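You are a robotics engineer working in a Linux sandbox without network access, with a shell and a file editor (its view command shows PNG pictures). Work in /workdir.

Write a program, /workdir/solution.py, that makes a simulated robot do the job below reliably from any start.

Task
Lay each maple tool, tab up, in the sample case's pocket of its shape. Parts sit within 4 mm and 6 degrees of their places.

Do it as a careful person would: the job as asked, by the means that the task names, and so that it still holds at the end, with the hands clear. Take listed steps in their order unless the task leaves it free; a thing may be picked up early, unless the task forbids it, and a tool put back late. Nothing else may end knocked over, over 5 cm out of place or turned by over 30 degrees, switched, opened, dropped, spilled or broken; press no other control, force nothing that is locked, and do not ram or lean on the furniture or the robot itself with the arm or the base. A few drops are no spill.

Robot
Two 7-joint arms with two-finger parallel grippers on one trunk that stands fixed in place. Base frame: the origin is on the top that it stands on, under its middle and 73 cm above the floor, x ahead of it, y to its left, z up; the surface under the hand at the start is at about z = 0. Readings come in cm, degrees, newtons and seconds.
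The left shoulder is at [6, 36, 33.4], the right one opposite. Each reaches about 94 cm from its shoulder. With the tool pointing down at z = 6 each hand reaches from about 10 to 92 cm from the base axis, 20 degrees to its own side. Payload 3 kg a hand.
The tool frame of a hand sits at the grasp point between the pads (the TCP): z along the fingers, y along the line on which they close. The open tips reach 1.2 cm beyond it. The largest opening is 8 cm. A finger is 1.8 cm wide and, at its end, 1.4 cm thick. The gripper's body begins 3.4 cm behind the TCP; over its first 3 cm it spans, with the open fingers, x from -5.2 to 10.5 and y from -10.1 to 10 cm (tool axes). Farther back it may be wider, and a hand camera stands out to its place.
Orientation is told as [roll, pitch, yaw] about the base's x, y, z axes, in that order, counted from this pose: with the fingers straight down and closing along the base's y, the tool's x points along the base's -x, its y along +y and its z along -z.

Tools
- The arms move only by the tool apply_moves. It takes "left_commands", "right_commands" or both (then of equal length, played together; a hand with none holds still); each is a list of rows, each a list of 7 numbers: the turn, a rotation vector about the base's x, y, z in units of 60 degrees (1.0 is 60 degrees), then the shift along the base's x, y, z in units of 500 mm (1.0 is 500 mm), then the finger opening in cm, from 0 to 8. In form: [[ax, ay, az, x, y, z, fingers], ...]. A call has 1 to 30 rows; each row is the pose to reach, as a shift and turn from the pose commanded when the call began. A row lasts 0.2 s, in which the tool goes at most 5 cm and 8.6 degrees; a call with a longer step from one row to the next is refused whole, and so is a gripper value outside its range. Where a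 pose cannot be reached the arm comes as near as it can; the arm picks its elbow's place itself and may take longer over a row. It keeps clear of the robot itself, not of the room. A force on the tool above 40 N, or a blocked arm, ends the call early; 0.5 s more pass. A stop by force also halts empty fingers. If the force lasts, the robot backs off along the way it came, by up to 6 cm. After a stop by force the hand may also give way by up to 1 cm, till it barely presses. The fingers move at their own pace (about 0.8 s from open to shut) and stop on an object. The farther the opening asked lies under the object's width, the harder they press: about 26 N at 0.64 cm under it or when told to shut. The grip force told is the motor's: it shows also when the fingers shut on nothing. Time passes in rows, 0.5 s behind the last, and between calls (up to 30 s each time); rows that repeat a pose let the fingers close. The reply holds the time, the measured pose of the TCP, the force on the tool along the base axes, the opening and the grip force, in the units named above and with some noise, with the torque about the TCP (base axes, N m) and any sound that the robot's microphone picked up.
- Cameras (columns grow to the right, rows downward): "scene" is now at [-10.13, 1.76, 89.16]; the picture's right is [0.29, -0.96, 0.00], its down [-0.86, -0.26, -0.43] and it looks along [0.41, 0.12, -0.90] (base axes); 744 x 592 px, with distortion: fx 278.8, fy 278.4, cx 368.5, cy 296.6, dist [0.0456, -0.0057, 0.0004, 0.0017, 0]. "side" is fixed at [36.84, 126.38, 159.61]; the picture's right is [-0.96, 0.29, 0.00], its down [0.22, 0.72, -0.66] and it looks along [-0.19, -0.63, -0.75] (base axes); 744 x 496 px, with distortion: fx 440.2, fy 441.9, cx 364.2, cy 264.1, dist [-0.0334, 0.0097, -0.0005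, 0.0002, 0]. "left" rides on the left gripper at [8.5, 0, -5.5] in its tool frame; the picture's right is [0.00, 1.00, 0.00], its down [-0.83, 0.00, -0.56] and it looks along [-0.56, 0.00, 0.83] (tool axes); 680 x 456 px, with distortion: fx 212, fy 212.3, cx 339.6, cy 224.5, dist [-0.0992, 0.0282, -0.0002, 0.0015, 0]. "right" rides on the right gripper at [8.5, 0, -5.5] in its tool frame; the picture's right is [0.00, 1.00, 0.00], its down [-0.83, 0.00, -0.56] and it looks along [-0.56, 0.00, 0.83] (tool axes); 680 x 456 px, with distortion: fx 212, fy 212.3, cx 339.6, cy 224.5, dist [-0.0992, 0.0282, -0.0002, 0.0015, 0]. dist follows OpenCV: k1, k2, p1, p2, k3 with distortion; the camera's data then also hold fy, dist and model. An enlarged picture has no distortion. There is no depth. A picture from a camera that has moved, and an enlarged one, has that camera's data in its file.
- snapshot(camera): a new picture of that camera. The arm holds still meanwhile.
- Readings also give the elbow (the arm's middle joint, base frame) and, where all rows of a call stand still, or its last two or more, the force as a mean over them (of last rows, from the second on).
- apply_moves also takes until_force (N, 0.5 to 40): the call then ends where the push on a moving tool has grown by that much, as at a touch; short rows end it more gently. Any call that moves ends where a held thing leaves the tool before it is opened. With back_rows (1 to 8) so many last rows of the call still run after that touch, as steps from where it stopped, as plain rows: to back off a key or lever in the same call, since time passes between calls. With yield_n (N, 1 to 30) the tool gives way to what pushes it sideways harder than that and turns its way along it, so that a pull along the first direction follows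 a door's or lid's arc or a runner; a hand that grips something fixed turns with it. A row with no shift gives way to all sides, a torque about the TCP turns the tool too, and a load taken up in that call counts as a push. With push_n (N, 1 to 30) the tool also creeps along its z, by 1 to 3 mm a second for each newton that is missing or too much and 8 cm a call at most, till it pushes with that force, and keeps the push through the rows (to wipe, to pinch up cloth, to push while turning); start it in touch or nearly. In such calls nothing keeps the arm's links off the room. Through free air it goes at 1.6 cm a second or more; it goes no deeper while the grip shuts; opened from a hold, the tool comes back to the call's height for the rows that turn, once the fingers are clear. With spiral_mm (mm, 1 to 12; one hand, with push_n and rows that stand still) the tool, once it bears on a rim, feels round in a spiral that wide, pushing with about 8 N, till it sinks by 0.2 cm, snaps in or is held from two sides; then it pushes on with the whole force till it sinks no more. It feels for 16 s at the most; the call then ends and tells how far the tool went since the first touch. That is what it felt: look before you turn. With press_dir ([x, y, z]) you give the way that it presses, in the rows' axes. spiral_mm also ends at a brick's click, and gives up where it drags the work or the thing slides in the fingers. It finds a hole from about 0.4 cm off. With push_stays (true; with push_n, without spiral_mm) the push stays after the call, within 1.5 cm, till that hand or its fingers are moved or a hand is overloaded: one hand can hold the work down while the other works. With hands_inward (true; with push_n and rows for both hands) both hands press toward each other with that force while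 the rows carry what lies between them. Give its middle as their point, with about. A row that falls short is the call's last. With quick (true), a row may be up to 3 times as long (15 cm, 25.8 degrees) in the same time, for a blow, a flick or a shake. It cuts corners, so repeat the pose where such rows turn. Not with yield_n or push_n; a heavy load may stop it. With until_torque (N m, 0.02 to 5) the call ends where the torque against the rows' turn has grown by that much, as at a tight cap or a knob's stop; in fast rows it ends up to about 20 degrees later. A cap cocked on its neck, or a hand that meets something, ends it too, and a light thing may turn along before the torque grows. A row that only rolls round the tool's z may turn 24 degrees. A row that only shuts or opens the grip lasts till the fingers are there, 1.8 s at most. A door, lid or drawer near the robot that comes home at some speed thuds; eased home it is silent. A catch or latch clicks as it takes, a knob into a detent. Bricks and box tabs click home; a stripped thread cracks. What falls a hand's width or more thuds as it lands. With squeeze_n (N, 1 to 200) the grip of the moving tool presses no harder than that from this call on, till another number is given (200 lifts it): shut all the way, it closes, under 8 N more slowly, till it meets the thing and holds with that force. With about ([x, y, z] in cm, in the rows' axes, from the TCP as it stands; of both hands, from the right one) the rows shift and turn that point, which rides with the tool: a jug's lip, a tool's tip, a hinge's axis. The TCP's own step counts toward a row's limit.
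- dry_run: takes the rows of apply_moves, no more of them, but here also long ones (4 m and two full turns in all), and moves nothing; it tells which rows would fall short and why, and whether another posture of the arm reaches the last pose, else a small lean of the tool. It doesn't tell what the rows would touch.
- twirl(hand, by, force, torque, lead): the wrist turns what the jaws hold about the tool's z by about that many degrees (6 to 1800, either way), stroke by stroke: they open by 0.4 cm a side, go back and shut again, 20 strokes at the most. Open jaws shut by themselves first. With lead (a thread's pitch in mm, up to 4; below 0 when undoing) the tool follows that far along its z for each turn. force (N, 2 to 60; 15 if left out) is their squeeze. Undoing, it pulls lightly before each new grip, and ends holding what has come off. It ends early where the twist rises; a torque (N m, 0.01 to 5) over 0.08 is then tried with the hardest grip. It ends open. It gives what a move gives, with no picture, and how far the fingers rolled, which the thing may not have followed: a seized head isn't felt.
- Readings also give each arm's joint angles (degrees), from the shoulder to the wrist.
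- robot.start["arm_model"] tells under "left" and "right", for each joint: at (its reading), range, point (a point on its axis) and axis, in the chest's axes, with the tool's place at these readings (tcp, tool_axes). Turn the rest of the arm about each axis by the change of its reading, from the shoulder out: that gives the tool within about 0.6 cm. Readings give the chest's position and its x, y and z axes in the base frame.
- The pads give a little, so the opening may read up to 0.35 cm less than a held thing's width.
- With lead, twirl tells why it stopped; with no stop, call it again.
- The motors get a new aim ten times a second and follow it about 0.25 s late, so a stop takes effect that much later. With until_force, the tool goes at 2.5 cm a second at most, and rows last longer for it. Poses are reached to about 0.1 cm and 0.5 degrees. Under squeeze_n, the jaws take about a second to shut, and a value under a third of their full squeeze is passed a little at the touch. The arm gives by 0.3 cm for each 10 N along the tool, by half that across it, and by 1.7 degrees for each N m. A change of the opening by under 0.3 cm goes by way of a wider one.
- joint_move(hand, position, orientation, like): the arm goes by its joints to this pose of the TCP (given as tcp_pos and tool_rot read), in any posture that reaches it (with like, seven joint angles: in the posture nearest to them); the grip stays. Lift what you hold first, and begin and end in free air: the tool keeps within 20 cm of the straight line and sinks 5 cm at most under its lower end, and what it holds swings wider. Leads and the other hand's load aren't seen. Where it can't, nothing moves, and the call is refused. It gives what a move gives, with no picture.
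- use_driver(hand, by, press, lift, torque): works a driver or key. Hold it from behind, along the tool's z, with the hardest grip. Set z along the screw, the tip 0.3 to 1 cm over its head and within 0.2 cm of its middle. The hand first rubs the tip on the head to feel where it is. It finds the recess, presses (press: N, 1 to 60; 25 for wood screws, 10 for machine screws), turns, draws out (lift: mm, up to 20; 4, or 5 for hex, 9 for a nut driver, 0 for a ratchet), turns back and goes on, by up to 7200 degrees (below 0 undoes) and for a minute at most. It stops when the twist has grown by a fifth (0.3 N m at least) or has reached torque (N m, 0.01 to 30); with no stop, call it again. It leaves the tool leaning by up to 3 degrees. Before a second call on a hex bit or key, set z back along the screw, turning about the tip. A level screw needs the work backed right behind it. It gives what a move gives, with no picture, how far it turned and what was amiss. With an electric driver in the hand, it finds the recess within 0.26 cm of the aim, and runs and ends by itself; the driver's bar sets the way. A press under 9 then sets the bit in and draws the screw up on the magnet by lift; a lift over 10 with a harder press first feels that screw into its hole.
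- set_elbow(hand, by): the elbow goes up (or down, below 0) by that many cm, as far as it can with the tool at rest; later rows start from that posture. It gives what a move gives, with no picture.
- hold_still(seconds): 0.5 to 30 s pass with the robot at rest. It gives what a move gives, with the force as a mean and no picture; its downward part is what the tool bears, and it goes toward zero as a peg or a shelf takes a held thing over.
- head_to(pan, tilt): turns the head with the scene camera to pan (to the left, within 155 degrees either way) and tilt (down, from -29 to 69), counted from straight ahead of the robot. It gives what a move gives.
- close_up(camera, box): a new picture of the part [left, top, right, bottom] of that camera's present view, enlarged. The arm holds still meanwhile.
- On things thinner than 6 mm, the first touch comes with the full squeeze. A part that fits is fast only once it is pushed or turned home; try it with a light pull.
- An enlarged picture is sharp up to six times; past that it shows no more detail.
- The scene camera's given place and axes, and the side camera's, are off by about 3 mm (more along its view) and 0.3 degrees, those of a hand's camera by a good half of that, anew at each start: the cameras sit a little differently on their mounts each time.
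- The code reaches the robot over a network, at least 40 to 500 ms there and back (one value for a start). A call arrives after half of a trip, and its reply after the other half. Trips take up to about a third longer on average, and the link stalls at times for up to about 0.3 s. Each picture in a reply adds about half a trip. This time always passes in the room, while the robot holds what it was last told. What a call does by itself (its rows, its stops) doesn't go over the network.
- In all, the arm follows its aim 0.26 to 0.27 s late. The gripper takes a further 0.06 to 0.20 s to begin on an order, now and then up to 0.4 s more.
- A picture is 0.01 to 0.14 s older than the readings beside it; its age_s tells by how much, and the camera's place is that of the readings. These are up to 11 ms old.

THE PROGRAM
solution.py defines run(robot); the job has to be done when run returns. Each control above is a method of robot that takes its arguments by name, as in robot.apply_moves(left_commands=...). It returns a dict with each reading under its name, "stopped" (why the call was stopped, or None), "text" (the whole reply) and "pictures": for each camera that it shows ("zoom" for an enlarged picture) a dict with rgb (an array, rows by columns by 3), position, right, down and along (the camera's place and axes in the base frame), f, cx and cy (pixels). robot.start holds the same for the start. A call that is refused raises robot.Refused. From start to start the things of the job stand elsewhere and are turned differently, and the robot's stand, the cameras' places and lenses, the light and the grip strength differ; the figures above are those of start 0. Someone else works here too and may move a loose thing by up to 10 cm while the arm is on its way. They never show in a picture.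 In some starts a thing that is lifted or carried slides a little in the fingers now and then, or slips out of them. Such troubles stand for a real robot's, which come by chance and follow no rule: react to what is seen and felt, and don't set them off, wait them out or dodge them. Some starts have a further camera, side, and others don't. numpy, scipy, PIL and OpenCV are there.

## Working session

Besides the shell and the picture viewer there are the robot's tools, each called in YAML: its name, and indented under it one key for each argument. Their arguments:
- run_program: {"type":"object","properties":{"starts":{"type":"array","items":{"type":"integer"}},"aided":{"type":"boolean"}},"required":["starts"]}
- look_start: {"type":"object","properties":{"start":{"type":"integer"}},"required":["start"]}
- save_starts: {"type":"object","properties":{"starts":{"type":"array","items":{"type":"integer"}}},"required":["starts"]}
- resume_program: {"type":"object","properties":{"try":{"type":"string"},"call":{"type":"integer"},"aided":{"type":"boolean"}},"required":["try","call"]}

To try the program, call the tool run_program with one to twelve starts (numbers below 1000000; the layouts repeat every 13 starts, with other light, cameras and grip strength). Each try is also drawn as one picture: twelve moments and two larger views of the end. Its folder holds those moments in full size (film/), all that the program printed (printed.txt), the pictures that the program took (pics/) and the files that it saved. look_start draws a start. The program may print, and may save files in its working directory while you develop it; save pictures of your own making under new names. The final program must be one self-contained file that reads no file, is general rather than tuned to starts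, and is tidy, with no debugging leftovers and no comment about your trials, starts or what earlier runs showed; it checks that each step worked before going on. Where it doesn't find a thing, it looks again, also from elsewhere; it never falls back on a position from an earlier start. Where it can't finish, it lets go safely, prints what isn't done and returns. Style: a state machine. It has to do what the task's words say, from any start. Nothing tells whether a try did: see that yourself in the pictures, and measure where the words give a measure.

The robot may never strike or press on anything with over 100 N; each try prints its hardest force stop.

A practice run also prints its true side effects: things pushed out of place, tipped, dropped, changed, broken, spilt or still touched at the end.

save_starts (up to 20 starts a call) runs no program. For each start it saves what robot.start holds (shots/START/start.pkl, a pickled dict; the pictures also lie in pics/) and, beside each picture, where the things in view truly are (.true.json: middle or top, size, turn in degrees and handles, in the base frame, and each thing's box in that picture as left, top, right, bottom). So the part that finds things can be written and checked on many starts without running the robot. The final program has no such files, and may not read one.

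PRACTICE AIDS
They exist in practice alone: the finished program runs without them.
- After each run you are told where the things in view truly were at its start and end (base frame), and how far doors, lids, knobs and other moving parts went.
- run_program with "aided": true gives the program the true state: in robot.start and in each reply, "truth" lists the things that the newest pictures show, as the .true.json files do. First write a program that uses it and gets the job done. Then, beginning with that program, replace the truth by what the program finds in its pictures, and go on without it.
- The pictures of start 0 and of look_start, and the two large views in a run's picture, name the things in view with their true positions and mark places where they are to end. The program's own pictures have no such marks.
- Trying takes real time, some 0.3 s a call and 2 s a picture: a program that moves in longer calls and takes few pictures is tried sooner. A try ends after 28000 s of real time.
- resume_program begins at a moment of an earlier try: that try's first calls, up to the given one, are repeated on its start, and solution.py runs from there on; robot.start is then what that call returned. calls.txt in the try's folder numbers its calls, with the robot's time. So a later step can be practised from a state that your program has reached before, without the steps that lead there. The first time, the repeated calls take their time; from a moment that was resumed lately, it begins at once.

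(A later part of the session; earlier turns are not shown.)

View /workdir/v/a.png

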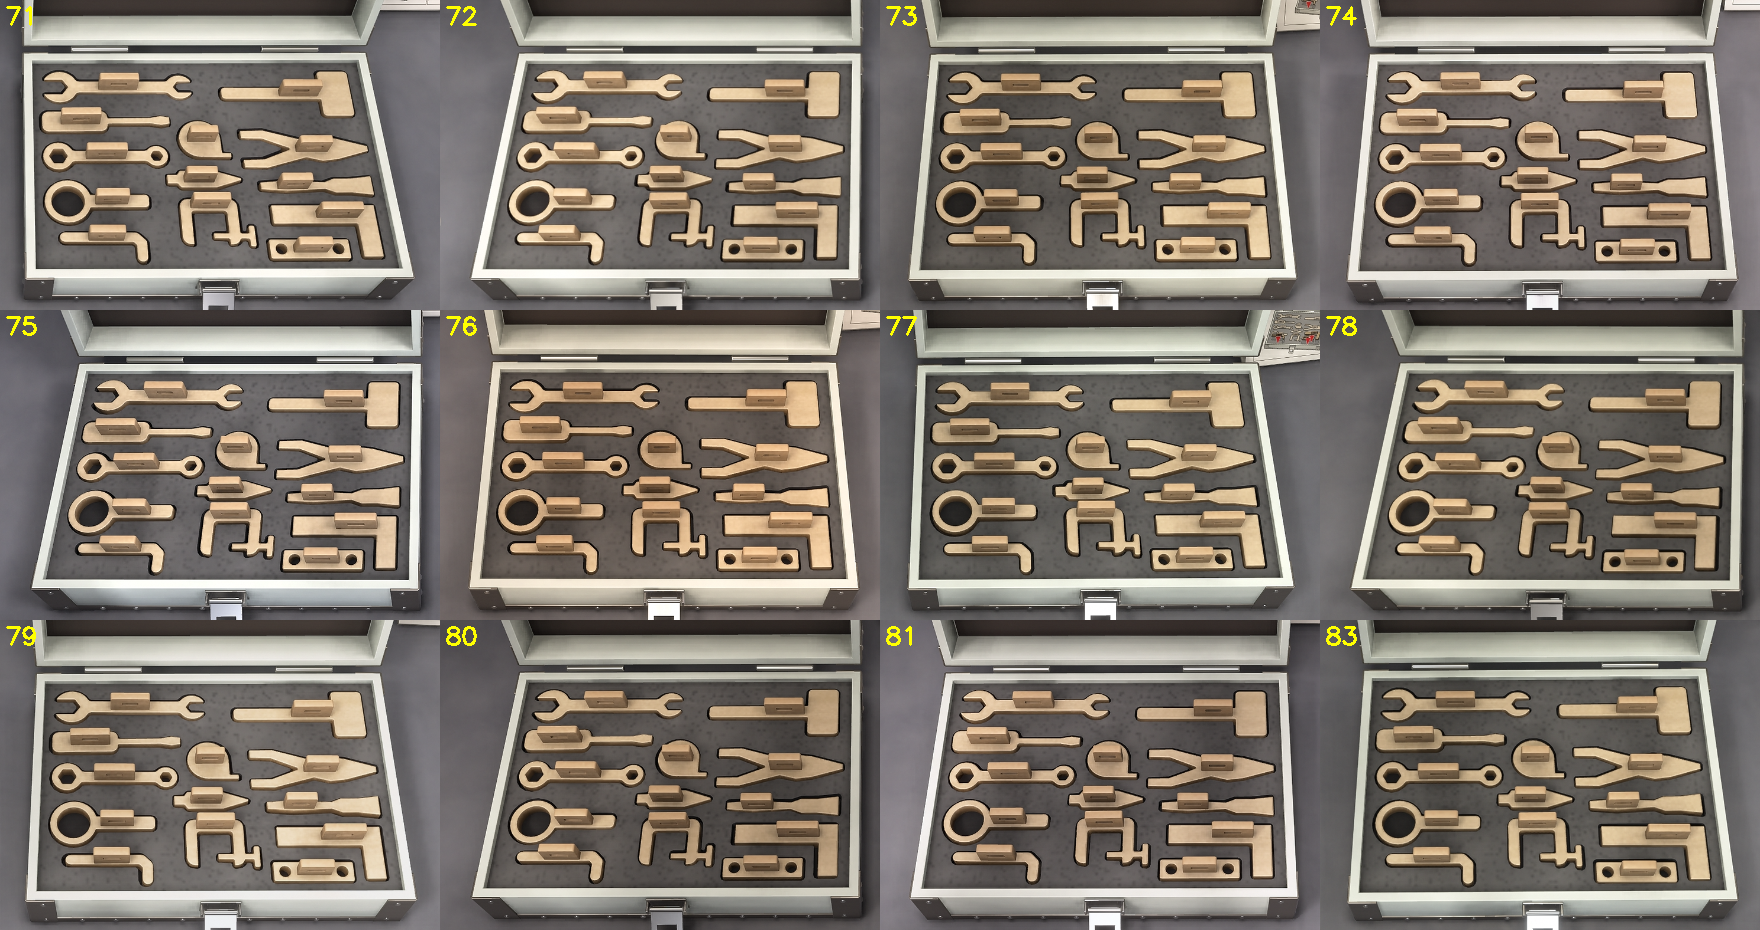

